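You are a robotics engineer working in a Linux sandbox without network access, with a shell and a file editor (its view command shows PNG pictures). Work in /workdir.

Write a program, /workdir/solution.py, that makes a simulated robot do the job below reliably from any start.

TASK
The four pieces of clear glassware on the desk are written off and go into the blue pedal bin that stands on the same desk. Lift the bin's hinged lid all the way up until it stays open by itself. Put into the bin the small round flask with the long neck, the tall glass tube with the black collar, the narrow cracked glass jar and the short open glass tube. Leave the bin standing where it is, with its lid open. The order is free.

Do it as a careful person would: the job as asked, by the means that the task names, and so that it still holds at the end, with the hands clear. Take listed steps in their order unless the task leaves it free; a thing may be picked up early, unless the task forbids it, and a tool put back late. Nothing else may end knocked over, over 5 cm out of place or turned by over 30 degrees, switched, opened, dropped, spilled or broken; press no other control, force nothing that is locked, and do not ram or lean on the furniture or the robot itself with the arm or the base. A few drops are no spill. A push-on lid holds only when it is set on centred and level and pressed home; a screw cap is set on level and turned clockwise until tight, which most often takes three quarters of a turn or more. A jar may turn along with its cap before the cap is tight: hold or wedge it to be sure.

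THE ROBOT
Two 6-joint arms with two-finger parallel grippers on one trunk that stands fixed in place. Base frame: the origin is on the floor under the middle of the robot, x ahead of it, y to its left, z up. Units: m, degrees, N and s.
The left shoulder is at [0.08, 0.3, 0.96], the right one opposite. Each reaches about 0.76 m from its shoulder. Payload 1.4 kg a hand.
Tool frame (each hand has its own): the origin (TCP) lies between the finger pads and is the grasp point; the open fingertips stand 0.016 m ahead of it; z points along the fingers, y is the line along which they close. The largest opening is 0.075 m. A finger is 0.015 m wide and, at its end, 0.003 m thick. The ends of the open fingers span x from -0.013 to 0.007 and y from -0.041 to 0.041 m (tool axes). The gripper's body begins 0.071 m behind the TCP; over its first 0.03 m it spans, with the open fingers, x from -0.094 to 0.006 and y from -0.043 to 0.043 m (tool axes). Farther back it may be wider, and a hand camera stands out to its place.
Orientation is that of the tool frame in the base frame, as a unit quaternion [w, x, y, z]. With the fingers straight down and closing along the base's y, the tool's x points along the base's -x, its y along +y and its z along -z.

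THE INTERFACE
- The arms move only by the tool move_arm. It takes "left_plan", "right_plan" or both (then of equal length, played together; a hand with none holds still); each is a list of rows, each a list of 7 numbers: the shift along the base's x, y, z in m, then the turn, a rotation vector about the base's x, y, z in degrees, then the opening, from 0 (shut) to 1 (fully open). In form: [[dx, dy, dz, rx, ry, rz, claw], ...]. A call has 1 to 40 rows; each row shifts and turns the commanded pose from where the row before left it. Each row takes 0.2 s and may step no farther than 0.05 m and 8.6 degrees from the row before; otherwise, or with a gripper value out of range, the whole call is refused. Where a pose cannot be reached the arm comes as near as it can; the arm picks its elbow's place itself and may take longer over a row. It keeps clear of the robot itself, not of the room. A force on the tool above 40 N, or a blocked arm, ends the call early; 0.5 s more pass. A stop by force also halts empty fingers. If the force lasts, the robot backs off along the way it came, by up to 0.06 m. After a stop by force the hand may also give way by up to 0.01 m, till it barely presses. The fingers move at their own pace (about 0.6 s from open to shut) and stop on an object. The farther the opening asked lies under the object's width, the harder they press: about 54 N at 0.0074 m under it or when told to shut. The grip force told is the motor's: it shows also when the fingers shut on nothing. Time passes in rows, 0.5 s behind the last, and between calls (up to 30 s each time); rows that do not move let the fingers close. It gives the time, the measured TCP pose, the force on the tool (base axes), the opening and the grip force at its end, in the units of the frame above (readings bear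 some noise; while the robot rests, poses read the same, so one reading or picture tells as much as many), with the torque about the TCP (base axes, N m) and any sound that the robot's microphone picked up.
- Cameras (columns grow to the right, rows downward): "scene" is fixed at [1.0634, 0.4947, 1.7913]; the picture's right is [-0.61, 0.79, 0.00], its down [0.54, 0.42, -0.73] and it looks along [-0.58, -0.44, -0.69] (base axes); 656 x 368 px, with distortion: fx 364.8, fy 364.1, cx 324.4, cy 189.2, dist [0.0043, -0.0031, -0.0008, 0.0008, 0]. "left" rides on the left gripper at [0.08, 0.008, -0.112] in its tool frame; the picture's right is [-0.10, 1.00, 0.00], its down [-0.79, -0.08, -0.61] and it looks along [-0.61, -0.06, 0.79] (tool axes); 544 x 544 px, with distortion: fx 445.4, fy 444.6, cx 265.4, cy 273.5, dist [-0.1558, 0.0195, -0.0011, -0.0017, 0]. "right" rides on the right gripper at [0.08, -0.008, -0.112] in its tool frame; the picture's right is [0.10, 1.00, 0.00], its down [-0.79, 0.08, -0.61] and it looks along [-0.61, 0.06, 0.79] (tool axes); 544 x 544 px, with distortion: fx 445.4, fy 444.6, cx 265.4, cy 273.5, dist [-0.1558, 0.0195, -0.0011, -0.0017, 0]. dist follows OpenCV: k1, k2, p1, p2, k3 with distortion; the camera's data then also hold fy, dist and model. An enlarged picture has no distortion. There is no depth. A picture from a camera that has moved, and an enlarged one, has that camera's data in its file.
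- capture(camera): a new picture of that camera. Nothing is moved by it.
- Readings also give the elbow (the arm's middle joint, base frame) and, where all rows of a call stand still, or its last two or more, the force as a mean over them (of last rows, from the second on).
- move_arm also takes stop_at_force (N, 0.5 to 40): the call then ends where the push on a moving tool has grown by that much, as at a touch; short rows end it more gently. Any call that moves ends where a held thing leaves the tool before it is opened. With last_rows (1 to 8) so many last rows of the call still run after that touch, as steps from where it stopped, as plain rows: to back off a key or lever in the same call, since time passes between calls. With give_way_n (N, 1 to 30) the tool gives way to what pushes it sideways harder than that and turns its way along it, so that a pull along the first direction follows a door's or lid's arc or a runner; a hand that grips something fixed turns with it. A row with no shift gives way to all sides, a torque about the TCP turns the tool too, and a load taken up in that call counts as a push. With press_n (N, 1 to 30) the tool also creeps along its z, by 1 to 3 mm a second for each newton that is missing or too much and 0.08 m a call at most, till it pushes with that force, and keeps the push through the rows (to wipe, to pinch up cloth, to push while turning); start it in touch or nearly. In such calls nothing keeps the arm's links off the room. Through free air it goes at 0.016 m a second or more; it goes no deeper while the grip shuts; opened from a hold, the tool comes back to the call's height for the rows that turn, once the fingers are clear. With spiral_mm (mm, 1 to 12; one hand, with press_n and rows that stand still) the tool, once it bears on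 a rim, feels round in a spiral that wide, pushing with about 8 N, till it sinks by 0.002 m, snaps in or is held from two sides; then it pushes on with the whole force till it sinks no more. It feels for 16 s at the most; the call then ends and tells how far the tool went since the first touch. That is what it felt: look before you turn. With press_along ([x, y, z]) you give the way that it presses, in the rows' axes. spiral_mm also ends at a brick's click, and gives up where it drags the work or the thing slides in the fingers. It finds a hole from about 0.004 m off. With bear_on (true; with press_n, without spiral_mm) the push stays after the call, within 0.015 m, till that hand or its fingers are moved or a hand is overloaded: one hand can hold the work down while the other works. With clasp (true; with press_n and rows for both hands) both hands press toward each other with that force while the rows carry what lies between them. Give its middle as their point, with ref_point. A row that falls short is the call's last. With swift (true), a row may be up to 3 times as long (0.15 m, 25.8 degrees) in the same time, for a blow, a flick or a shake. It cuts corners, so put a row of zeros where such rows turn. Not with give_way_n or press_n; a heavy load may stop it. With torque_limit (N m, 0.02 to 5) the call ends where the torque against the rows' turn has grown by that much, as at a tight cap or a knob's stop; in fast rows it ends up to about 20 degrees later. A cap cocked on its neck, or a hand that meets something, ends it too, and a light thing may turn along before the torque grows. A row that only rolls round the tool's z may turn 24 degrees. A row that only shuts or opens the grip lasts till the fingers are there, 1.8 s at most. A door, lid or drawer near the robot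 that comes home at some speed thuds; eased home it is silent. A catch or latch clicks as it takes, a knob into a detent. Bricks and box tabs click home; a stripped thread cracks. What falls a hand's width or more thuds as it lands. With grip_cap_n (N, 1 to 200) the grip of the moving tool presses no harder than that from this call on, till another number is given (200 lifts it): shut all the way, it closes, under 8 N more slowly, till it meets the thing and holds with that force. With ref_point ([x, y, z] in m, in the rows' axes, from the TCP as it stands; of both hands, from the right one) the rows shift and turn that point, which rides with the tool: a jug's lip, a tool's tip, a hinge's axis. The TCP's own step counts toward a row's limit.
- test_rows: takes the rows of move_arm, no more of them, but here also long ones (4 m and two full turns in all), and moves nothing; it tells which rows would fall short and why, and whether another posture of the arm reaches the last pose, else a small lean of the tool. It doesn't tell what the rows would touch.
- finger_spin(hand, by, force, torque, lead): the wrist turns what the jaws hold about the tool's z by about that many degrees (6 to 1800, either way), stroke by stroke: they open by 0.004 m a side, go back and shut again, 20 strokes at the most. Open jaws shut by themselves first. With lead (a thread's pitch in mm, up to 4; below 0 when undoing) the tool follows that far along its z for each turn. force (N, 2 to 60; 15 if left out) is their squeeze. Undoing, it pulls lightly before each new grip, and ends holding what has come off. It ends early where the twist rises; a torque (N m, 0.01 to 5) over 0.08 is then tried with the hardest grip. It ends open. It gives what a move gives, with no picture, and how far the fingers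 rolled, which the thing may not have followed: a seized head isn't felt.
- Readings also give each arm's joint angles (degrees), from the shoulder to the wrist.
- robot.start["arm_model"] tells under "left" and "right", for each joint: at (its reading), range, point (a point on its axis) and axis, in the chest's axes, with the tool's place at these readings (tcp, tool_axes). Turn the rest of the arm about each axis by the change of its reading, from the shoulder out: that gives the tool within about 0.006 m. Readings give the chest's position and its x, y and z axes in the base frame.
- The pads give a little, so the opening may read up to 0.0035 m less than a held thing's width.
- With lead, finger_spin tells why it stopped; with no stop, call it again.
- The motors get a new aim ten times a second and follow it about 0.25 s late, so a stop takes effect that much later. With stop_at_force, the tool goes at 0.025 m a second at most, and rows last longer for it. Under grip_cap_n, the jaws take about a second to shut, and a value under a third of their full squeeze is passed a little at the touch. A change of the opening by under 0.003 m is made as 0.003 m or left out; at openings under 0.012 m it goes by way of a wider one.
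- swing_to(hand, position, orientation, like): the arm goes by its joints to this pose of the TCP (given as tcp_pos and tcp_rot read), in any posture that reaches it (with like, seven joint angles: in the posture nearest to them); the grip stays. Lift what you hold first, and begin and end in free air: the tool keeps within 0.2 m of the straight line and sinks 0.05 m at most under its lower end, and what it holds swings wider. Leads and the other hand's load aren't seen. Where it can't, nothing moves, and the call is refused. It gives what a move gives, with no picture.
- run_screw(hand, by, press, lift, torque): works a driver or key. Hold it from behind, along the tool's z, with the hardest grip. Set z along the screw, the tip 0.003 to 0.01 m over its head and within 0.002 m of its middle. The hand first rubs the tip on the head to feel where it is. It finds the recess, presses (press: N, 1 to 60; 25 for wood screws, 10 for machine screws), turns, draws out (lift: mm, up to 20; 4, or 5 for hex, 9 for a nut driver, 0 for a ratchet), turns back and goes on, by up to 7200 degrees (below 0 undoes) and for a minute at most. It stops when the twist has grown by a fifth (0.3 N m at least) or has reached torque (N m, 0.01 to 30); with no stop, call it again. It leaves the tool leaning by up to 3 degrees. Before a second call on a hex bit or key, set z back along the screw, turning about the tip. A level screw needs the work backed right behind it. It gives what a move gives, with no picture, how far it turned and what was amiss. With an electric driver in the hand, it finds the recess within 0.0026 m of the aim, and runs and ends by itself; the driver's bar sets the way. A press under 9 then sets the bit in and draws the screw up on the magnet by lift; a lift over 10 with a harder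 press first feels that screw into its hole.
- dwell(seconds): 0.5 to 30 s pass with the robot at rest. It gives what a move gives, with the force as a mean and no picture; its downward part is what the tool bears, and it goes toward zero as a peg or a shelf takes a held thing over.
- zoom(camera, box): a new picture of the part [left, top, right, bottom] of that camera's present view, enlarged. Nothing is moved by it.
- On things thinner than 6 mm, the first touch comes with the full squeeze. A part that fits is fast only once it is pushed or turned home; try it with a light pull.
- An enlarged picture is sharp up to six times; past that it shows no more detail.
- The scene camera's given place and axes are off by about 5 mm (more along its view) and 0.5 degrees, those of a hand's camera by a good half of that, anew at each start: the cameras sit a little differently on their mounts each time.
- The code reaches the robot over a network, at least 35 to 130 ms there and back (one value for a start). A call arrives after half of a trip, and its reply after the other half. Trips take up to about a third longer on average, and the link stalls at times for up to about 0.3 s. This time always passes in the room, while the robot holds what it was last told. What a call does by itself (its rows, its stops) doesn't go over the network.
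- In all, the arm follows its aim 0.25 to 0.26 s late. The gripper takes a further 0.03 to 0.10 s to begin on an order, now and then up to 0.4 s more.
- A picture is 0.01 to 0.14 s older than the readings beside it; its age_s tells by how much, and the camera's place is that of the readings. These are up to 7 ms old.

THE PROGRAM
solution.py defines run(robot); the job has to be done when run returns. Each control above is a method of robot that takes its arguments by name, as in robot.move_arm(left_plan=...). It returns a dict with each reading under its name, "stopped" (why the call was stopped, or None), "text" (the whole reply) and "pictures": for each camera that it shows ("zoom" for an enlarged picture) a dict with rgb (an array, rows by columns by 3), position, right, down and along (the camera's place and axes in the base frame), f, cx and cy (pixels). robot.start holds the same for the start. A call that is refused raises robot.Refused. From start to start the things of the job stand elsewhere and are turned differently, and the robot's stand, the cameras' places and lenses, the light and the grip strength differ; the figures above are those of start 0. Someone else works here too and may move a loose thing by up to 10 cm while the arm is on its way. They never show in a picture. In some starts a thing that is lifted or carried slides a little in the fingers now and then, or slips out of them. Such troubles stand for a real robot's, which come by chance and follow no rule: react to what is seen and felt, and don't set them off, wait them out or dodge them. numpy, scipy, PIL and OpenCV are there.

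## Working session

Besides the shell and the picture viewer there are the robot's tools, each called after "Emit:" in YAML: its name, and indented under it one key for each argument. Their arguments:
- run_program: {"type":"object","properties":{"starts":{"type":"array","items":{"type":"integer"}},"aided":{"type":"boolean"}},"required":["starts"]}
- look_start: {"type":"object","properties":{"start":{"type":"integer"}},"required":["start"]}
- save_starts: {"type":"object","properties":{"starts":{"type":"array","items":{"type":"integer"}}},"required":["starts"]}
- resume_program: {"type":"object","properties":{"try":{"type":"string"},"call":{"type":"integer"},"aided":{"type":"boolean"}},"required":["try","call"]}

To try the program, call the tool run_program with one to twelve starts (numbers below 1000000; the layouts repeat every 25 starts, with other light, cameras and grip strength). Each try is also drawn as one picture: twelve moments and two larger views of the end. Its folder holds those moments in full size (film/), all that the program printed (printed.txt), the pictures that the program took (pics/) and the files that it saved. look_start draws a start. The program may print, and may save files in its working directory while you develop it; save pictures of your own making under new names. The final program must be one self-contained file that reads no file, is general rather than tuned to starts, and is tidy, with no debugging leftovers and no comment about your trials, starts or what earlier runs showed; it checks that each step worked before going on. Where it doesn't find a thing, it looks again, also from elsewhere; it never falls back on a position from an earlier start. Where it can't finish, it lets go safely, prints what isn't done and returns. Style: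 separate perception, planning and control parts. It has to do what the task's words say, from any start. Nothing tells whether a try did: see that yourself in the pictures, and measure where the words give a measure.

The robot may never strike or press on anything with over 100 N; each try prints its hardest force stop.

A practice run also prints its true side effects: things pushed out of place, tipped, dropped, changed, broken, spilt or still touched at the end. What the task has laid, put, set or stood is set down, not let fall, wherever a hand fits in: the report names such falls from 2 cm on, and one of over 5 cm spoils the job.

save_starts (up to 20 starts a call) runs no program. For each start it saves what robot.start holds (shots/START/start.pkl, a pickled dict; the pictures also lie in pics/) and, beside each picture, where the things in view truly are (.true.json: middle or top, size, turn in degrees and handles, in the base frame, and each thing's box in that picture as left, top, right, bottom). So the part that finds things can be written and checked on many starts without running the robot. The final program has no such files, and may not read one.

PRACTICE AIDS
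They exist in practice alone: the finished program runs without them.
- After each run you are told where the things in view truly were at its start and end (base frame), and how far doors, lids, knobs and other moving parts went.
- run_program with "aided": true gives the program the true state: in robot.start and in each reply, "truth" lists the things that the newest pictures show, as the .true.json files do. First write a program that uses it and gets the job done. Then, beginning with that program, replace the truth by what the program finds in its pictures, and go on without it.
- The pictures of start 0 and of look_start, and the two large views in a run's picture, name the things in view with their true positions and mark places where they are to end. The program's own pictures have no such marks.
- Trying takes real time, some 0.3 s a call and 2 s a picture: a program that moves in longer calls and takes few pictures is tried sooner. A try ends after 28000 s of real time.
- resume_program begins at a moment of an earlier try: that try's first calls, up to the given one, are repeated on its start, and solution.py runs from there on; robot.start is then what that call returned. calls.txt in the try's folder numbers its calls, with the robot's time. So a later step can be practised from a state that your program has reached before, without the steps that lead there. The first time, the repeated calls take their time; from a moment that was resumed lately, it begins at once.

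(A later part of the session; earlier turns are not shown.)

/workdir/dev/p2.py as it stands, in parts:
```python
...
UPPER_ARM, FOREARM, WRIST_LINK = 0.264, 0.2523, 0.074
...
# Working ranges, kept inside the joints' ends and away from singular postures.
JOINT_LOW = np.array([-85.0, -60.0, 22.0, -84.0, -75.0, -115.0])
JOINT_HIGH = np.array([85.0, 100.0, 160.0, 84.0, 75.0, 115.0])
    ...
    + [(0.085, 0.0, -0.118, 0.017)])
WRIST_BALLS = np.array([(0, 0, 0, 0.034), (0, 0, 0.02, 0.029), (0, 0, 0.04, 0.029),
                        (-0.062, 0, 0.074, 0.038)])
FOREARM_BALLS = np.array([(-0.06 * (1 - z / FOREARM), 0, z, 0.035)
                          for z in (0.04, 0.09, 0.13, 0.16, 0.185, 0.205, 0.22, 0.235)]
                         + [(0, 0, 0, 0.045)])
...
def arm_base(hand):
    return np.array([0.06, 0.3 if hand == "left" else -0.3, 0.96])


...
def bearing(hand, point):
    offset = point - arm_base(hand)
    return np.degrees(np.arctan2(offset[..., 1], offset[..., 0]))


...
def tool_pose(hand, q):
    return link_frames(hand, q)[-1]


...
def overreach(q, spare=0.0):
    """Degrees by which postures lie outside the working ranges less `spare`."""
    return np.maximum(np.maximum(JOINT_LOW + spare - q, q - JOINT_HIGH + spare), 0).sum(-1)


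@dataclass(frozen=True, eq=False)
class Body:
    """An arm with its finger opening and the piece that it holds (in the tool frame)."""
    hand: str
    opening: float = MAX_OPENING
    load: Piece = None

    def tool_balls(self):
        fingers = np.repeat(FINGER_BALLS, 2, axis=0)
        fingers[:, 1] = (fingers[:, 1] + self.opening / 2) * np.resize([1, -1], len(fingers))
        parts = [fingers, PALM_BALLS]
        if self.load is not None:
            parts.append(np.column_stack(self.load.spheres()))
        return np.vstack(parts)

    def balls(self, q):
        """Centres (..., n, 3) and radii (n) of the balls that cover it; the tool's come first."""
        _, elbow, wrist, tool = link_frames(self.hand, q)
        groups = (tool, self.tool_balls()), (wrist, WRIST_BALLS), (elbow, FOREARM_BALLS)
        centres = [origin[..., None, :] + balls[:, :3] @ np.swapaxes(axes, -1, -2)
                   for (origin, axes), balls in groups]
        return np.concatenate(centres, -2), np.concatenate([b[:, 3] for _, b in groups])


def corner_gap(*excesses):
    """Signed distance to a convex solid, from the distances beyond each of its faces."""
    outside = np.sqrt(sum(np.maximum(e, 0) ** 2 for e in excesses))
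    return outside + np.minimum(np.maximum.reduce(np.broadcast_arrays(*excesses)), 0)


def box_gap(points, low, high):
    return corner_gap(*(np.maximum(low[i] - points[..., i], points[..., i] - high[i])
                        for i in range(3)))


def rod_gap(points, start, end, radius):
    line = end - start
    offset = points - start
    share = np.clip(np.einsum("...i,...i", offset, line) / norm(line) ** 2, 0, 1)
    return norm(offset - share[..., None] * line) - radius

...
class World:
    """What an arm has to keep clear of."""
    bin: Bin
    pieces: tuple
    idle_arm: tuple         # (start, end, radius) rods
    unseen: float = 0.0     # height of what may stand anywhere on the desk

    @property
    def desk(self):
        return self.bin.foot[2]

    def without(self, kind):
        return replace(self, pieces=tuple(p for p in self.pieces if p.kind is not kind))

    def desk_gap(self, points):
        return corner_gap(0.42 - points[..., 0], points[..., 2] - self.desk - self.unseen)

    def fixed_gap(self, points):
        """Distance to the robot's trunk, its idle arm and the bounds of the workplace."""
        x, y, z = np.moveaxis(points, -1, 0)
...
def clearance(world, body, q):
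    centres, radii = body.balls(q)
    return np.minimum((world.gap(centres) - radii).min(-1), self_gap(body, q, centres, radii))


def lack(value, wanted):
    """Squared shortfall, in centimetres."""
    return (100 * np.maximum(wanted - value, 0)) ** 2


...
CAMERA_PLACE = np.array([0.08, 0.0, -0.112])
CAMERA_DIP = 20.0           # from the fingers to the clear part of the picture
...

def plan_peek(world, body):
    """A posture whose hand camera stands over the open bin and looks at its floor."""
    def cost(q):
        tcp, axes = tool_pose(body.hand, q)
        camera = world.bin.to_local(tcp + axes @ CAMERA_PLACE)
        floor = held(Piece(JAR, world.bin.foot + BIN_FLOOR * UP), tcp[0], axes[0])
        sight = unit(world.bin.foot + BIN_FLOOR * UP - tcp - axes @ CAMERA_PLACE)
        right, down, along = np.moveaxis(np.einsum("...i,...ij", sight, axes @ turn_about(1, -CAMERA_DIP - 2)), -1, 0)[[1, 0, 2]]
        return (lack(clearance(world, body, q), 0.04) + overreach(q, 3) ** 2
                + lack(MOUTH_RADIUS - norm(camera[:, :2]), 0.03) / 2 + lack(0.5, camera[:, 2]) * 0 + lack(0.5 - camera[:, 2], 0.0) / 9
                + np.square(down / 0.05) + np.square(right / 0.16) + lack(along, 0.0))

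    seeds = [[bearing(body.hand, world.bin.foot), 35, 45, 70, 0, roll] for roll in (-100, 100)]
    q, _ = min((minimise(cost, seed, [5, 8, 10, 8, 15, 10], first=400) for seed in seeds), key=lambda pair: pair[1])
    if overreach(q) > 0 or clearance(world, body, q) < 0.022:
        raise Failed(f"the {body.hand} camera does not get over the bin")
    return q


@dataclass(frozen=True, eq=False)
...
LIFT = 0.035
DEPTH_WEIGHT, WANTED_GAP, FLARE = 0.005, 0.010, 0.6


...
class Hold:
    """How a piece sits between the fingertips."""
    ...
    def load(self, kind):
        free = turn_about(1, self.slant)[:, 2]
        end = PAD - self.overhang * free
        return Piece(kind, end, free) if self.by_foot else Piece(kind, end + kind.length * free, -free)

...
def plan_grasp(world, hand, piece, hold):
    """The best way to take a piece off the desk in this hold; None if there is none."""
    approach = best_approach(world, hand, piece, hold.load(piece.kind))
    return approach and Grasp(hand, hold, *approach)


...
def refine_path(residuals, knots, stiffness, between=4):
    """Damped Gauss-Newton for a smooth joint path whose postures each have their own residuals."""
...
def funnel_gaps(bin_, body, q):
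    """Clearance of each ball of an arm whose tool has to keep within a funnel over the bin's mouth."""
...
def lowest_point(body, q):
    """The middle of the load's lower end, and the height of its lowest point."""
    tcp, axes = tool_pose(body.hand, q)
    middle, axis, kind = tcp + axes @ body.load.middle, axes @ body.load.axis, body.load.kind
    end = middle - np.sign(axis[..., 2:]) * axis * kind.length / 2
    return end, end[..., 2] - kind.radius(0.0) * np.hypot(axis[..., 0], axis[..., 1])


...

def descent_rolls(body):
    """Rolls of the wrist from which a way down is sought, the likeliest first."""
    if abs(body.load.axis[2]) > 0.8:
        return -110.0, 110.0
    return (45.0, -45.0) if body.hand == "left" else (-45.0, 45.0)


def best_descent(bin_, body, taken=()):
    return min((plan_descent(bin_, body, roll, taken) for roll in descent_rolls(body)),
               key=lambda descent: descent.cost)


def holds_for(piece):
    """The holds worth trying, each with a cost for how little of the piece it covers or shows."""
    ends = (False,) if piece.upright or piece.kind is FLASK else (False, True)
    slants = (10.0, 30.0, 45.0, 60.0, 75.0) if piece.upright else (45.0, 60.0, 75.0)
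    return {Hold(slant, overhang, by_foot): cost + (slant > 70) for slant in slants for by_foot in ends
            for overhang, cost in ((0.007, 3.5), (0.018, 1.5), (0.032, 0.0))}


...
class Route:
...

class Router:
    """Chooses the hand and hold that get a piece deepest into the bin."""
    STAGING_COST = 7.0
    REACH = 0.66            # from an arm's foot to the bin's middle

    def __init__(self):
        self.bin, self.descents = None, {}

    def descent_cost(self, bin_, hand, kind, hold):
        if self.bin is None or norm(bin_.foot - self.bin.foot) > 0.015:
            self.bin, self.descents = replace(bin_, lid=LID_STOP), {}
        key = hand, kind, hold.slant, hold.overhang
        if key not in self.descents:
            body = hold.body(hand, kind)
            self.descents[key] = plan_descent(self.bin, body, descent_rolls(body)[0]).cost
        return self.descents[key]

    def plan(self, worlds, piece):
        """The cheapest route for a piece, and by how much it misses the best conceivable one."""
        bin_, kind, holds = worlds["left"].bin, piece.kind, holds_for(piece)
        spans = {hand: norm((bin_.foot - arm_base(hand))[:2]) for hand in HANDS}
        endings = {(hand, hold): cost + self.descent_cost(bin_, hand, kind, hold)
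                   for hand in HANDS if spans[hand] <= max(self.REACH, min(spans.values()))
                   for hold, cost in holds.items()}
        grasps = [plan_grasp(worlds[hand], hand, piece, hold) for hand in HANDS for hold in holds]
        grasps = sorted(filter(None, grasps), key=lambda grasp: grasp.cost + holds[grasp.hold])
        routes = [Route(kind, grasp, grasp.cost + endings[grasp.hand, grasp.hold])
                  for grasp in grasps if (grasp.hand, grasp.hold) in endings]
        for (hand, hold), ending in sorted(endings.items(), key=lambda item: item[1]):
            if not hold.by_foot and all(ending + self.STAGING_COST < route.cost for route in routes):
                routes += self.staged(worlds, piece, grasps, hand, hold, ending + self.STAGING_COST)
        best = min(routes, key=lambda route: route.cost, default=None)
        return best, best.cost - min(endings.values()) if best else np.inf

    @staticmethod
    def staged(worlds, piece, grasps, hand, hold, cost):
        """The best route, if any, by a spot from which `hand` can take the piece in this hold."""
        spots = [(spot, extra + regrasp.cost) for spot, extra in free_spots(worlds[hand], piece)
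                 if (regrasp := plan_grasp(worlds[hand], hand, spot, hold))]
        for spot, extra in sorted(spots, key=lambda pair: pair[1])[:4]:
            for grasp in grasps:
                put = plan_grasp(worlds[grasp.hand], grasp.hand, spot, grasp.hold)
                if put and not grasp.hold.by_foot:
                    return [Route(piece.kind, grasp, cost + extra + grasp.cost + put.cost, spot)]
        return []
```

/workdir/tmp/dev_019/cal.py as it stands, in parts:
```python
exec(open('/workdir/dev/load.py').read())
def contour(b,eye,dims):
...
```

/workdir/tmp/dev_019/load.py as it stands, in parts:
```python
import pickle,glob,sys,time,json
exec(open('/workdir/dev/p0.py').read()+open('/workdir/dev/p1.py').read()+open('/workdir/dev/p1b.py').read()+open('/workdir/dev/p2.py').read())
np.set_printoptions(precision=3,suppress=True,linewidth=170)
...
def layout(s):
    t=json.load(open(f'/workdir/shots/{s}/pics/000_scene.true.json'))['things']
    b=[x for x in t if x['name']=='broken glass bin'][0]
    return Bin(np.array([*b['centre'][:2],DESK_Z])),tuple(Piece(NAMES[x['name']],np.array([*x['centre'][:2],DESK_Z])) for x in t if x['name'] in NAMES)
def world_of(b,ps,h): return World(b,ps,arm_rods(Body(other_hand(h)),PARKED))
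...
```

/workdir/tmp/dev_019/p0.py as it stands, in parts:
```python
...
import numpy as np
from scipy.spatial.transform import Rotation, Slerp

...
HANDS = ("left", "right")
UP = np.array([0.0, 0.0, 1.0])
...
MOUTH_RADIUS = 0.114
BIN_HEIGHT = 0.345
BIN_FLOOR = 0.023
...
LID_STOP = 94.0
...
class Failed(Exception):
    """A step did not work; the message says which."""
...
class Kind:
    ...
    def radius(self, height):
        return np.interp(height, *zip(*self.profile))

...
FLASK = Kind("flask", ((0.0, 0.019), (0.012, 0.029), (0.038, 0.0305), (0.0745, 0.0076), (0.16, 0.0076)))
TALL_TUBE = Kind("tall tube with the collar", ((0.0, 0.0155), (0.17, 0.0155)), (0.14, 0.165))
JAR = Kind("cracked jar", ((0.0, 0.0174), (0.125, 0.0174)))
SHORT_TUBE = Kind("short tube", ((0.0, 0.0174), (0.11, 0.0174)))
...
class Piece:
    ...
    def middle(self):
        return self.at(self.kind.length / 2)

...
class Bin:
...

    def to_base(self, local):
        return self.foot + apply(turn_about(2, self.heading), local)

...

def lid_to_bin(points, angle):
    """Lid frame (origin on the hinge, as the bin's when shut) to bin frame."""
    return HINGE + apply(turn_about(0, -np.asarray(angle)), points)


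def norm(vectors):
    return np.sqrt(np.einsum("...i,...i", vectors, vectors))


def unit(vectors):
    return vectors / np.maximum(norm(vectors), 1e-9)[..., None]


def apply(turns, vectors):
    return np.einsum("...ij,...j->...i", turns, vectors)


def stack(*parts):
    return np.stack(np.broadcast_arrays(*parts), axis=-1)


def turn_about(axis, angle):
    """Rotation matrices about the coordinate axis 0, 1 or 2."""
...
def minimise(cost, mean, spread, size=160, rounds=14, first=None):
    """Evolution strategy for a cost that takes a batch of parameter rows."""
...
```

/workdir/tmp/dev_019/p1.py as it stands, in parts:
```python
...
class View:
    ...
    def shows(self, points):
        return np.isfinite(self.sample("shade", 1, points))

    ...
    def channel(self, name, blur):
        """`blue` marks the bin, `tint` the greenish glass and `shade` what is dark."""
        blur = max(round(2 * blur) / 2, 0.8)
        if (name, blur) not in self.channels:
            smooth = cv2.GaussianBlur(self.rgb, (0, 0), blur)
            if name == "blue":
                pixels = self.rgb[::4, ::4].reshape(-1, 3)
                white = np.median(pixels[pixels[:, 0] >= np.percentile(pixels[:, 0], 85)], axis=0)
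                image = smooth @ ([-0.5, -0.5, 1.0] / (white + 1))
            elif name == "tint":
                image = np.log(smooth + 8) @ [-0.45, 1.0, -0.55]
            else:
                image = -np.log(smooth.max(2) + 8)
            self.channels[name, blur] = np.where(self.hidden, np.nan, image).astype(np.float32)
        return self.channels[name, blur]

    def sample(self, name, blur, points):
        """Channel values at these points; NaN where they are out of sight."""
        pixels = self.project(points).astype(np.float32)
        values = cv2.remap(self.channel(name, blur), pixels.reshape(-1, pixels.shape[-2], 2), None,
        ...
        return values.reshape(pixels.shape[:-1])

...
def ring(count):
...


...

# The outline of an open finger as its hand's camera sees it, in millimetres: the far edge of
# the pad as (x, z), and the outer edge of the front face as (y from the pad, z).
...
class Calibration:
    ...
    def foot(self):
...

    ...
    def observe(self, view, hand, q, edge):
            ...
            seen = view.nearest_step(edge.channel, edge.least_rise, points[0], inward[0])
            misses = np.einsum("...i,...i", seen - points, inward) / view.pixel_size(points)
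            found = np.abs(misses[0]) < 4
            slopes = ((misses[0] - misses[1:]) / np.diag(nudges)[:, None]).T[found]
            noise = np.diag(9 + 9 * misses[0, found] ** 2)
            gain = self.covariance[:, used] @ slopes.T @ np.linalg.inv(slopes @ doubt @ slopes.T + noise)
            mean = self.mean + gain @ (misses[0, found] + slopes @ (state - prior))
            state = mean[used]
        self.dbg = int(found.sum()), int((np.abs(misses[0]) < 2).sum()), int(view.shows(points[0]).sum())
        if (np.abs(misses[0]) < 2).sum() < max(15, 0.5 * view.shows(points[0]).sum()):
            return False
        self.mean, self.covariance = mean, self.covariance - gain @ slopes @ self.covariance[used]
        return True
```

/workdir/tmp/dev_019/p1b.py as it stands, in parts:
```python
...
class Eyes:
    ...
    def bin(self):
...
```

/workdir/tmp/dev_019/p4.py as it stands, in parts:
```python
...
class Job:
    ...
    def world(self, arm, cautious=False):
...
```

```bash
cd /workdir && python3 - <<'E'
def sub(path, pairs):
    s=open(path).read()
    for a,b in pairs:
        assert s.count(a)==1,(path,a[:60],s.count(a))
        s=s.replace(a,b)
    open(path,'w').write(s)
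def between(path,a,b):
    s=open(path).read();i=s.index(a);return s[i:s.index(b,i)]

sub('dev/p0.py',[('''from scipy.spatial.transform''','''from scipy.ndimage import distance_transform_edt
from scipy.spatial.transform'''),
('''    def to_base(self, local):''','''    @property
    def floor(self):
        return self.foot + BIN_FLOOR * UP

    def to_base(self, local):'''),
('''def lid_to_bin(points, angle):''','''@dataclass(frozen=True, eq=False)
class Contents:
    """What is in the bin, as places (x, y) measured from its middle."""
    glass: tuple = ()       # where glass shows
    bed: tuple = ()         # along the middle of broad pieces
    blocked: tuple = ()     # where a load was held up


def lid_to_bin(points, angle):'''),
])

sub('dev/p1.py',[('''        self.dbg = int(found.sum()), int((np.abs(misses[0]) < 2).sum()), int(view.shows(points[0]).sum())
''',''),
('''        """`blue` marks the bin, `tint` the greenish glass and `shade` what is dark."""''',
 '''        """`blue` marks the bin, `tint` the greenish glass, `shade` what is dark and `grey` what is pale."""'''),
('''            else:
                image = -np.log(smooth.max(2) + 8)''','''            elif name == "grey":
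                image = smooth[..., :2].mean(2)
            else:
                image = -np.log(smooth.max(2) + 8)'''),
('''# The outline of an open finger''','''def see_contents(view, bin_):
    """Where glass shows, pale against the dark floor, in a view from over the open bin."""
    pitch = 0.004
    cells = stack(*np.meshgrid(*2 * [pitch * np.arange(-29, 30)]), 0.016)
    grey = np.where(norm(cells) < MOUTH_RADIUS - 0.006, view.sample("grey", 1.5, bin_.floor + cells), np.nan)
    if np.isfinite(grey).sum() < 800:
        raise Failed("the camera does not show the bin's floor")
    dark = np.nanpercentile(grey, 30)
    glass = (np.nan_to_num(grey) > 1.5 * dark + 7).astype(np.uint8)
    glass = cv2.morphologyEx(glass, cv2.MORPH_CLOSE, np.ones((3, 3), np.uint8))
    depth = pitch * distance_transform_edt(glass)
    return Contents(tuple(cells[depth > 0, :2]), tuple(cells[depth > 0.0125, :2]))


# The outline of an open finger'''),
])

p='dev/p2.py'
sub(p,[('JOINT_LOW = np.array([-85.0, -60.0, 22.0,','JOINT_LOW = np.array([-85.0, -60.0, 19.0,'),
('(0, 0, 0.02, 0.029), (0, 0, 0.04, 0.029),','(0, 0, 0.02, 0.026), (0, 0, 0.04, 0.025),'),
('''FOREARM_BALLS = np.array([(-0.06 * (1 - z / FOREARM), 0, z, 0.035)
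''','''FOREARM_BALLS = np.array([(-0.05 * (1 - z / FOREARM), 0, z, min(0.038, 0.082 - z / 5))
'''),
(between(p,'def plan_peek','@dataclass(frozen=True, eq=False)\nclass LidStroke'),'''def plan_peek(world, body):
    """A posture whose hand camera stands over the open bin and looks at its floor."""
    def cost(q):
        tcp, axes = tool_pose(body.hand, q)
        line = world.bin.floor - tcp - axes @ CAMERA_PLACE
        sight = apply(np.swapaxes(axes @ turn_about(1, -CAMERA_DIP - 2), -1, -2), unit(line))
        return (lack(clearance(world, body, q), 0.04) + overreach(q, 3) ** 2
                + lack(MOUTH_RADIUS - norm(line[:, :2]), 0.03) / 2 + lack(line[:, 2], -0.5)
                + np.square((sight - UP) / [0.05, 0.16, 0.1]).sum(1))

    seeds = [[bearing(body.hand, world.bin.foot), 35, 45, 70, 0, roll] for roll in (-100, 100)]
    q, _ = min((minimise(cost, seed, [5, 8, 10, 8, 15, 10], first=400) for seed in seeds),
               key=lambda pair: pair[1])
    if overreach(q) > 0 or clearance(world, body, q) < 0.022:
        raise Failed(f"the {body.hand} camera does not get over the bin")
    return q


'''),
('''DEPTH_WEIGHT, WANTED_GAP, FLARE = 0.005, 0.010, 0.6
''','''WANTED_GAP = 0.01           # between the arm and the bin on the way down
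FLARE = 0.6                 # of the funnel over the bin's mouth
SHORT_FALL = 0.03           # a load that stays higher than this is put on what lies in the bin
BED_HEIGHT = 0.03           # of a tube that lies there
STANDING_HEIGHT = 0.19      # what stands there ends below this
'''),
(between(p,'@dataclass(frozen=True, eq=False)\nclass Descent','def descent_rolls'),'''@dataclass(frozen=True, eq=False)
class Descent:
    path: np.ndarray        # from over the mouth to the place of release
    shortfall: float        # of the load from the bin's floor
    cost: float


def nearest(points, places):
    """Level distance from each point to the nearest of these places."""
    return norm(points[..., None, :2] - np.reshape(places, (-1, 2))).min(-1, initial=1.0)


def landing(bin_, body, q, contents, on_bed):
    """How far the load would fall from these postures, and a cost for the site where it lands."""
    end, level = lowest_point(body, q)
    site, fall = end - bin_.foot, level - bin_.floor[2]
    cost = 6 * lack(nearest(site, contents.blocked), 0.055)
    if on_bed:
        off = np.minimum(nearest(site, contents.bed), 0.03)
        return fall - BED_HEIGHT * np.clip((0.03 - off) / 0.018, 0, 1), cost + np.square(off / 0.005)
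    return fall, cost + 2.5 * lack(nearest(site, contents.glass), body.load.kind.radius(0.02) + 0.02)


def plan_descent(bin_, body, roll, contents=Contents()):
    """Lower the load as near to the bin's floor as the arm gets, to the best site there.

    The hand's camera stands out most, so the postures are spaced evenly by its height.
    """
    floor, top = bin_.floor[2], bin_.foot[2] + BIN_HEIGHT + 0.035
    stiffness = np.array([0.4, 0.22, 0.16, 0.2, 0.2, 0.12])

    def camera_height(q):
        tcp, axes = tool_pose(body.hand, q)
        return (tcp + axes @ CAMERA_PLACE)[..., 2]

    def hindrances(q):
        gaps = funnel_gaps(bin_, body, q)
        squeeze = np.logaddexp(0, (WANTED_GAP - gaps) / 0.004) + 2 * np.logaddexp(0, -gaps / 0.0008)
        limits = np.maximum(JOINT_LOW + 1.5 - q, 0) + np.maximum(q - JOINT_HIGH + 1.5, 0)
        return np.concatenate([squeeze, 3 * limits], -1)

    def residuals(q, at_top, at_floor, *more):
        level = lowest_point(body, q)[1]
        aims = stack(at_top * (level - top) / 0.003, at_floor * (level - floor) / 0.005, *more)
        return np.concatenate([hindrances(q), aims], -1)

    def end_near(seed, low):
        return refine_path(lambda q: residuals(q, 1 - low, low, *np.moveaxis(q - seed, -1, 0) / 25),
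                           np.array([seed], float), stiffness)[0]

    def site_cost(q):
        fall, cost = landing(bin_, body, q, contents, on_bed)
        return np.square(hindrances(q)).sum(1) + np.square(fall / 0.005) + cost

    def off_site(q):
        end, level = lowest_point(body, q)
        pull = np.clip((floor + STANDING_HEIGHT - level) / 0.06, 0, 1) / 0.02 + (share == 1) / 0.003
        return np.moveaxis(chosen * pull[..., None] * (end - site)[..., :2], -1, 0)

    swing, chosen = bearing(body.hand, bin_.foot), bool(contents.glass or contents.blocked)
    first, last = end_near([swing, 25, 40, 65, 0, roll], 0), end_near([swing, 63, 35, 60, 0, roll], 1)
    on_bed = bool(contents.bed) and lowest_point(body, last)[1] - floor > SHORT_FALL
    if chosen:
        last, _ = minimise(site_cost, last, [3, 2, 3, 4, 10, 12], size=120, rounds=24, first=1200)
    site, share = lowest_point(body, last)[0], np.linspace(0, 1, 45)
    heights = np.interp(share ** 0.8, [0, 1], camera_height(np.array([first, last])))
    between = (share > 0) & (share < 1)
    path = refine_path(lambda q: residuals(q, share == 0, share == 1, *off_site(q),
                                           between * (camera_height(q) - heights) / 0.006),
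                       np.linspace(first, last, 12), stiffness)
    gap = funnel_gaps(bin_, body, np.linspace(path[:-1], path[1:], 3)).min()
    fall, cost = landing(bin_, body, path[-1], contents, on_bed)
    return Descent(path, max(lowest_point(body, path[-1])[1] - floor, 0.0),
                   250 * max(fall, 0.0) + lack(-fall, 0.0) + 10 * lack(gap, 0.006) + cost / 2)


'''),
('''def best_descent(bin_, body, taken=()):
    return min((plan_descent(bin_, body, roll, taken) for''','''def best_descent(bin_, body, contents):
    return min((plan_descent(bin_, body, roll, contents) for'''),
(between(p,'class Router:','    @staticmethod\n    def staged'),'''class Router:
    """Chooses the next piece, and the hand and hold that get it deepest into the bin."""
    STAGING_COST = 7.0
    REACH = 0.66            # from an arm's foot to the bin's middle

    def __init__(self):
        self.bin, self.descents = None, {}

    def hands(self):
        spans = {hand: norm((self.bin.foot - arm_base(hand))[:2]) for hand in HANDS}
        return [hand for hand in HANDS if spans[hand] <= max(self.REACH, min(spans.values()))]

    def descent(self, hand, kind, hold):
        key = hand, kind, hold.slant, hold.overhang
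        if key not in self.descents:
            body = hold.body(hand, kind)
            self.descents[key] = plan_descent(self.bin, body, descent_rolls(body)[0])
        return self.descents[key]

    def choose(self, worlds):
        """The route to take next; None if no piece is within reach.

        The short pieces go first, to the sites where the hand gets deepest. Where they would stay
        high even so, the tall tube goes first, aslant so that it lies down as a bed for them.
        """
        bin_ = worlds["left"].bin
        if self.bin is None or norm(bin_.foot - self.bin.foot) > 0.015:
            self.bin, self.descents = replace(bin_, lid=LID_STOP), {}
        bedded = min(self.descent(hand, SHORT_TUBE, Hold(slant)).shortfall
                     for hand in self.hands() for slant in (30.0, 45.0, 60.0)) > SHORT_FALL
        delays = ({TALL_TUBE: 0, JAR: 30, SHORT_TUBE: 35, FLASK: 60} if bedded
                  else {SHORT_TUBE: 0, JAR: 2, FLASK: 4, TALL_TUBE: 4})
        plans = [self.plan(worlds, piece, aslant=bedded and piece.kind is TALL_TUBE)
                 for piece in worlds["left"].pieces]
        return min(filter(None, plans), key=lambda route: route.cost + delays[route.kind], default=None)

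    def plan(self, worlds, piece, aslant):
        """The cheapest route for a piece, its cost counted from that of the best conceivable one."""
        kind, holds = piece.kind, holds_for(piece)
        endings = {(hand, hold): cost + self.descent(hand, kind, hold).cost + 15 * (aslant and hold.slant < 70)
                   for hand in self.hands() for hold, cost in holds.items()}
        endings = {key: cost - min(endings.values()) for key, cost in endings.items()}
        grasps = [plan_grasp(worlds[hand], hand, piece, hold) for hand in HANDS for hold in holds]
        grasps = sorted(filter(None, grasps), key=lambda grasp: grasp.cost + holds[grasp.hold])
        routes = [Route(kind, grasp, grasp.cost + endings[grasp.hand, grasp.hold])
                  for grasp in grasps if (grasp.hand, grasp.hold) in endings]
        for (hand, hold), ending in sorted(endings.items(), key=lambda item: item[1]):
            if not hold.by_foot and all(ending + self.STAGING_COST < route.cost for route in routes):
                routes += self.staged(worlds, piece, grasps, hand, hold, ending + self.STAGING_COST)
        return min(routes, key=lambda route: route.cost, default=None)

'''),
])
E
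cat > dev/t.py <<'E'
exec(open('/workdir/dev/load.py').read())
for s in map(int,sys.argv[1:]):
    b,ps=layout(s);b=replace(b,lid=94.);R=Router();ps={p.kind:p for p in ps};t=time.time();out=[]
    for n in range(9):
        if not ps: break
        W={h:world_of(b,tuple(ps.values()),h) for h in HANDS};r=R.choose(W)
        if r is None: out.append('NONE');break
        g=r.grasp;txt='%s %s%d/%d'%(r.kind.name[:2],g.hand[0],g.hold.slant,g.hold.overhang*1e3)
        if r.spot: ps[r.kind]=r.spot;txt+=' >st'
        else:
            del ps[r.kind];d=R.descent(g.hand,r.kind,g.hold);body=g.hold.body(g.hand,r.kind)
            txt+=' h%d g%d t%d'%(d.shortfall*1e3,1e3*funnel_gaps(b,body,d.path).min(),np.degrees(np.arccos(abs((tool_pose(g.hand,d.path[-1])[1]@body.load.axis)[2]))))
        out.append(txt+' c%.0f'%r.cost)
    print(s,b.foot[:2].round(2),' | '.join(out),round(time.time()-t),flush=True)
E
(python3 dev/t.py 10 13 17 3 19 24 > tmp/a.txt 2>&1 & python3 dev/t.py 0 1 2 4 5 8 16 > tmp/b.txt 2>&1; wait); cat tmp/a.txt tmp/b.txt
```

```text
Still running in the background as job /tmp/bash_jobs.1000/8141703287c1 (pid 5315).
```

```bash
cd /workdir && cat tmp/a.txt tmp/b.txt; top -bn1 | head -12; env | grep -i thread
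```

```text
10 [0.64 0.05] ta r60/32 >st c9 | ta l75/7 h22 g3 t21 c0 | cr l45/7 h52 g1 t13 c0 | sh l45/7 h65 g0 t13 c0 | fl l75/7 h28 g2 t22 c6 77
13 [0.64 0.05] ta r60/32 >st c11 | ta l75/7 h22 g3 t21 c0 | cr l45/7 h52 g1 t13 c0 | sh l45/7 h65 g0 t13 c0 | fl l60/7 h22 g2 t12 c2 84
17 [0.64 0.05] ta r60/32 >st c9 | ta l75/7 h22 g3 t21 c0 | cr l45/7 h52 g1 t13 c0 | sh l45/7 h65 g0 t13 c0 | fl l75/7 h28 g2 t22 c6 81
3 [0.59 0.  ] ta r75/7 h11 g6 t24 c0 | cr l45/7 h32 g2 t11 c5 | sh l60/32 >st c9 | sh l10/7 h37 g0 t26 c2 | fl r45/7 h8 g5 t11 c0 153
19 [0.59 0.  ] ta r75/7 h11 g6 t24 c0 | cr l45/7 h32 g2 t11 c5 | sh l60/32 >st c9 | sh l10/7 h37 g0 t26 c2 | fl r45/7 h8 g5 t11 c0 157
0 [0.59 0.15] sh l10/7 h10 g6 t13 c1 | cr l30/18 h10 g6 t26 c2 | fl l75/18 h6 g9 t33 c5 | ta r60/32 >st c8 | ta l45/32 h2 g11 t8 c1 67
1 [0.59 0.1 ] sh l30/7 h18 g4 t27 c2 | cr l10/7 h7 g7 t18 c0 | ta l45/32 h5 g9 t8 c1 | fl l60/18 h4 g10 t20 c2 85
2 [ 0.59 -0.25] cr r45/18 h8 g6 t12 c2 | ta r45/32 h2 g11 t9 c1 | fl r45/32 h2 g11 t12 c1 | sh l60/32 >st c8 | sh r30/7 h6 g7 t25 c0 73
4 [0.59 0.05] cr l10/7 h14 g3 t21 c0 | sh l30/7 h27 g2 t30 c3 | fl l60/18 h8 g7 t18 c2 | ta r30/32 >st c8 | ta l60/18 h5 g8 t17 c1 168
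5 [0.59 0.05] cr l10/7 h14 g3 t21 c0 | sh l45/7 h31 g2 t13 c7 | fl l60/18 h8 g7 t18 c3 | ta r60/32 >st c8 | ta l60/18 h5 g8 t17 c1 159
top - 10:37:22 up  7:16,  0 users,  load average: 4.09, 3.50, 1.93
Tasks: 86 total, 3 running, 83 sleep, 0 d-sleep, 0 stopped, 0 zombie
%Cpu(s): 93.2 us,  6.8 sy,  0.0 ni,  0.0 id,  0.0 wa,  0.0 hi,  0.0 si,  0.0 st 
MiB Mem :   3984.7 total,   3645.8 free,    398.4 used,    129.1 buff/cache     
MiB Swap:      0.0 total,      0.0 free,      0.0 used.   3586.4 avail Mem 

  PID USER      PR  NI    VIRT    RES    SHR S  %CPU  %MEM     TIME+ COMMAND
 5320 agent     20   0  477304  87960  43984 R 112.0   2.2   9:53.56 python3.13
 5321 agent     20   0  477296  88104  44132 R  93.3   2.2   9:53.94 python3.13
    1 root      10 -10   65528  13308   9960 S   0.0   0.3   1:04.29 process_a+
    2 root      20   0       0      0      0 S   0.0   0.0   0:00.00 kthreadd
    3 root      20   0       0      0      0 S   0.0   0.0   0:00.00 pool_work+
```

```bash
cd /workdir && kill -- -$(cat /tmp/bash_jobs.1000/8141703287c1/pid); cat > dev/ed.py <<'E'
def sub(path, pairs):
    s=open(path).read()
    for a,b in pairs:
        assert s.count(a)==1,(path,a[:60],s.count(a))
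        s=s.replace(a,b)
    open(path,'w').write(s)
def between(path,a,b):
    s=open(path).read();i=s.index(a);return s[i:s.index(b,i)]
E
python3 - <<'E'
exec(open('dev/ed.py').read())
p='dev/p2.py'
sub(p,[(between(p,'@dataclass(frozen=True, eq=False)\nclass Descent','def holds_for'),'''def hindrances(bin_, body, q):
    """Residuals that grow as an arm nears the bin or its joints' ends."""
    gaps = funnel_gaps(bin_, body, q)
    squeeze = np.logaddexp(0, (WANTED_GAP - gaps) / 0.004) + 2 * np.logaddexp(0, -gaps / 0.0008)
    limits = np.maximum(JOINT_LOW + 1.5 - q, 0) + np.maximum(q - JOINT_HIGH + 1.5, 0)
    return np.concatenate([squeeze, 3 * limits], -1)


def posture_at(bin_, body, level, seed):
    """The posture near `seed` that brings the load's lowest point nearest to this level."""
    def residuals(q):
        miss = (lowest_point(body, q)[1] - level) / 0.005
        return np.concatenate([hindrances(bin_, body, q), miss[..., None], (q - seed) / 25], -1)

    return refine_path(residuals, np.array([seed], float), np.zeros(6))[0]


def deepest_posture(bin_, body, roll):
    return posture_at(bin_, body, bin_.floor[2], [bearing(body.hand, bin_.foot), 63, 35, 60, 0, roll])


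def shortfall(bin_, body, q):
    """The height of the load over the bin's floor."""
    return lowest_point(body, q)[1] - bin_.floor[2]


def fall_cost(fall, gap):
    return 250 * max(fall, 0.0) + lack(-fall, 0.0) + 10 * lack(gap, 0.003)


def nearest(points, places):
    """Level distance from each point to the nearest of these places."""
    return norm(points[..., None, :2] - np.reshape(places, (-1, 2))).min(-1, initial=1.0)


def landing(bin_, body, q, contents, on_bed):
    """How far the load would fall from these postures, and a cost for the site where it lands."""
    site, fall = lowest_point(body, q)[0] - bin_.foot, shortfall(bin_, body, q)
    cost = 6 * lack(nearest(site, contents.blocked), 0.055)
    if on_bed:
        off = np.minimum(nearest(site, contents.bed), 0.03)
        return fall - BED_HEIGHT * np.clip((0.03 - off) / 0.018, 0, 1), cost + np.square(off / 0.005)
    return fall, cost + 2.5 * lack(nearest(site, contents.glass), body.load.kind.radius(0.02) + 0.02)


def descent_for(bin_, body, roll, contents):
    """A path from over the mouth to the best site that the arm reaches in the bin, and its cost.

    The hand's camera stands out most, so the postures are spaced evenly by its height.
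    """
    top, share = bin_.foot[2] + BIN_HEIGHT + 0.035, np.linspace(0, 1, 45)

    def camera_height(q):
        tcp, axes = tool_pose(body.hand, q)
        return (tcp + axes @ CAMERA_PLACE)[..., 2]

    def site_cost(q):
        fall, cost = landing(bin_, body, q, contents, on_bed)
        return np.square(hindrances(bin_, body, q)).sum(1) + np.square(fall / 0.005) + cost

    def residuals(q):
        end, level = lowest_point(body, q)
        plumb = np.clip((bin_.floor[2] + STANDING_HEIGHT - level) / 0.06, 0, 1) / 0.03
        spacing = np.where(share > 0, (camera_height(q) - heights) / 0.006, (level - top) / 0.003)
        return np.concatenate([hindrances(bin_, body, q), spacing[..., None], plumb[..., None] * (end - site)[..., :2],
                               5 * (share[:, None] == 1) * (q - last)], -1)

    first = posture_at(bin_, body, top, [bearing(body.hand, bin_.foot), 25, 40, 65, 0, roll])
    last = deepest_posture(bin_, body, roll)
    on_bed = bool(contents.bed) and shortfall(bin_, body, last) > SHORT_FALL
    if contents.glass or contents.blocked:
        last, _ = minimise(site_cost, last, [3, 2, 3, 4, 10, 12], size=120, rounds=24, first=1200)
    site = lowest_point(body, last)[0]
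    heights = np.interp(share ** 0.8, [0, 1], camera_height(np.array([first, last])))
    path = refine_path(residuals, np.linspace(first, last, 12), [0.4, 0.22, 0.16, 0.2, 0.2, 0.12])
    fall, cost = landing(bin_, body, path[-1], contents, on_bed)
    return path, cost / 2 + fall_cost(fall, funnel_gaps(bin_, body, np.linspace(path[:-1], path[1:], 3)).min())


def descent_rolls(body):
    """Rolls of the wrist from which a way down is sought."""
    return (-110.0, 110.0) if abs(body.load.axis[2]) > 0.8 else (-45.0, 45.0)


def plan_descent(bin_, body, contents):
    return min((descent_for(bin_, body, roll, contents) for roll in descent_rolls(body)),
               key=lambda pair: pair[1])[0]


'''),
(between(p,'    def descent(self, hand','    def choose'),'''    def ending(self, hand, kind, hold):
        """How far over the floor a piece stays in this hold, and the arm's gap from the bin then."""
        key = hand, kind, hold.slant, hold.overhang
        if key not in self.endings:
            body = hold.body(hand, kind)
            q = deepest_posture(self.bin, body, descent_rolls(body)[0])
            self.endings[key] = shortfall(self.bin, body, q), funnel_gaps(self.bin, body, q).min()
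        return self.endings[key]

'''),
('self.bin, self.descents = None, {}','self.bin, self.endings = None, {}'),
('self.bin, self.descents = replace','self.bin, self.endings = replace'),
('self.descent(hand, SHORT_TUBE, Hold(slant)).shortfall','self.ending(hand, SHORT_TUBE, Hold(slant))[0]'),
('self.descent(hand, kind, hold).cost +','fall_cost(*self.ending(hand, kind, hold)) +'),
])
E
cat > dev/t.py <<'E'
import os;os.environ['OPENBLAS_NUM_THREADS']='1'
exec(open('/workdir/dev/load.py').read())
for s in map(int,sys.argv[1:]):
    b,ps=layout(s);b=replace(b,lid=94.);R=Router();ps={p.kind:p for p in ps};T=0;T2=0;out=[];gl=[]
    for n in range(9):
        if not ps: break
        t=time.time();W={h:world_of(b,tuple(ps.values()),h) for h in HANDS};r=R.choose(W);T+=time.time()-t
        if r is None: out.append('NONE');break
        g=r.grasp;txt='%s %s%d/%d'%(r.kind.name[:2],g.hand[0],g.hold.slant,g.hold.overhang*1e3)
        if r.spot: ps[r.kind]=r.spot;txt+=' >st'
        else:
            del ps[r.kind];body=g.hold.body(g.hand,r.kind);t=time.time();P=plan_descent(b,body,Contents(tuple(gl)));T2+=time.time()-t
            e=(lowest_point(body,P[-1])[0]-b.foot)[:2];d=nearest(e,gl);gl+=list(e+r.kind.radius(.02)*ring(12)[:,:2])
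            txt+=' h%d g%d t%d d%d'%(shortfall(b,body,P[-1])*1e3,1e3*funnel_gaps(b,body,P).min(),np.degrees(np.arccos(abs((tool_pose(g.hand,P[-1])[1]@body.load.axis)[2]))),min(d*1e3,99))
        out.append(txt)
    print(s,b.foot[:2].round(2),' | '.join(out),round(T),round(T2),flush=True)
E
(timeout 500 python3 dev/t.py 10 13 3 24 6 7 9 11 12 14 15 > tmp/a.txt 2>&1 & timeout 500 python3 dev/t.py 0 1 2 4 5 8 16 18 20 21 22 23 > tmp/b.txt 2>&1; wait); cat tmp/a.txt tmp/b.txt
```

```text
10 [0.64 0.05] ta r60/32 >st | ta l75/7 h23 g3 t22 d99 | cr l45/7 h55 g2 t13 d52 | sh l45/7 h69 g1 t13 d62 | fl l75/7 h34 g3 t18 d34 3 2
13 [0.64 0.05] ta r60/32 >st | ta l75/7 h23 g3 t22 d99 | cr l45/7 h55 g2 t13 d52 | sh l45/7 h69 g1 t13 d62 | fl l60/7 h27 g2 t5 d34 3 2
3 [0.59 0.  ] ta r75/7 h11 g6 t26 d99 | cr l45/7 h32 g2 t14 d46 | sh l60/32 >st | sh l10/7 h35 g1 t25 d22 | fl r30/7 h1 g-2 t20 d48 4 2
24 [0.59 0.  ] ta r75/7 h11 g6 t26 d99 | cr l10/7 h26 g0 t26 d61 | sh l10/7 h40 g0 t27 d28 | fl r30/7 h2 g-2 t21 d72 4 2
6 [0.59 0.05] cr l10/7 h13 g2 t20 d99 | sh l45/7 h32 g2 t13 d32 | fl l60/7 h4 g9 t12 d48 | ta r45/32 >st | ta l60/18 h5 g8 t12 d28 4 2
7 [0.59 0.05] cr l10/7 h13 g2 t20 d99 | sh l30/7 h31 g2 t16 d33 | fl l60/7 h4 g9 t12 d48 | ta r60/32 >st | ta l60/18 h5 g7 t12 d32 5 2
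9 [0.59 0.15] sh l30/7 h12 g5 t24 d99 | cr l30/18 h11 g5 t10 d35 | fl l45/32 h4 g9 t5 d47 | ta r60/32 >st | ta l45/32 h3 g10 t20 d33 3 2
11 [ 0.59 -0.15] fl r30/32 h2 g7 t29 d99 | ta r45/32 h1 g12 t7 d35 | sh l30/32 >st | sh r30/7 h14 g3 t7 d32 | cr l60/32 >st | cr r30/18 h13 g6 t25 d28 6 2
12 [0.59 0.05] cr l30/7 h19 g2 t31 d99 | sh l45/7 h32 g2 t15 d34 | fl l75/7 h8 g5 t28 d45 | ta r45/32 >st | ta l60/18 h5 g9 t14 d33 6 2
14 [0.59 0.05] cr l10/7 h13 g2 t20 d99 | sh l30/7 h31 g2 t15 d34 | ta l60/18 h4 g6 t19 d31 | fl l60/7 h5 g9 t11 d47 6 3
15 [0.59 0.05] cr l10/7 h13 g2 t20 d99 | sh l30/7 h31 g2 t15 d34 | ta r60/32 >st | ta l60/18 h4 g6 t19 d31 | fl r60/32 >st | fl l60/7 h5 g9 t11 d47 7 2
0 [0.59 0.15] sh l10/7 h10 g7 t13 d99 | cr l30/18 h11 g5 t11 d35 | fl l75/18 h5 g9 t32 d47 | ta r60/32 >st | ta l45/32 h2 g10 t3 d34 2 2
1 [0.59 0.1 ] sh l30/7 h19 g4 t26 d99 | cr l10/7 h8 g6 t19 d35 | ta l45/32 h4 g8 t4 d34 | fl l60/18 h3 g8 t19 d47 3 2
2 [ 0.59 -0.25] cr r45/18 h6 g7 t17 d99 | ta r30/32 h0 g10 t8 d49 | fl r45/32 h1 g12 t5 d49 | sh r60/7 h11 g3 t29 d27 3 2
4 [0.59 0.05] cr l10/7 h13 g2 t20 d99 | sh l30/7 h31 g2 t34 d29 | fl l60/7 h4 g9 t12 d48 | ta r30/32 >st | ta l60/18 h5 g7 t13 d33 6 2
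5 [0.59 0.05] cr l10/7 h13 g2 t20 d99 | sh l45/7 h32 g2 t13 d32 | fl l60/32 h15 g4 t18 d45 | ta r60/32 >st | ta l60/18 h4 g5 t16 d28 5 2
8 [ 0.59 -0.15] cr r45/18 h12 g5 t17 d99 | fl r10/32 h0 g5 t18 d48 | ta r45/32 h2 g11 t3 d34 | sh l60/32 >st | sh r30/7 h17 g5 t24 d31 2 2
16 [ 0.59 -0.05] fl r10/32 h8 g6 t22 d99 | ta r30/18 h3 g0 t35 d32 | cr l60/32 >st | cr r45/7 h21 g2 t8 d31 | sh l45/32 >st | sh r45/7 h33 g2 t10 d29 5 2
18 [0.59 0.05] sh l30/7 h29 g3 t31 d99 | ta l45/32 h8 g5 t9 d34 | cr l45/7 h21 g2 t8 d31 | fl l75/7 h8 g7 t27 d47 6 3
20 [0.59 0.05] cr l10/7 h13 g2 t20 d99 | sh l45/7 h32 g2 t13 d32 | fl l60/7 h4 g9 t12 d48 | ta r60/32 >st | ta l60/18 h5 g8 t12 d28 6 2
21 [0.59 0.05] cr l10/7 h13 g2 t20 d99 | sh l30/7 h31 g2 t15 d34 | fl l45/32 h14 g3 t6 d44 | ta r60/32 >st | ta l60/18 h4 g6 t19 d31 7 3
22 [0.59 0.05] cr l10/7 h13 g2 t20 d99 | sh l60/32 >st | sh l10/7 h26 g3 t22 d29 | fl l60/7 h4 g9 t12 d48 | ta r60/32 >st | ta l60/18 h5 g7 t12 d33 8 2
23 [0.59 0.1 ] sh l30/7 h19 g4 t26 d99 | fl l45/32 h7 g7 t6 d47 | cr l45/7 h13 g4 t7 d33 | ta r60/32 >st | ta l45/32 h2 g6 t5 d28 3 2
```

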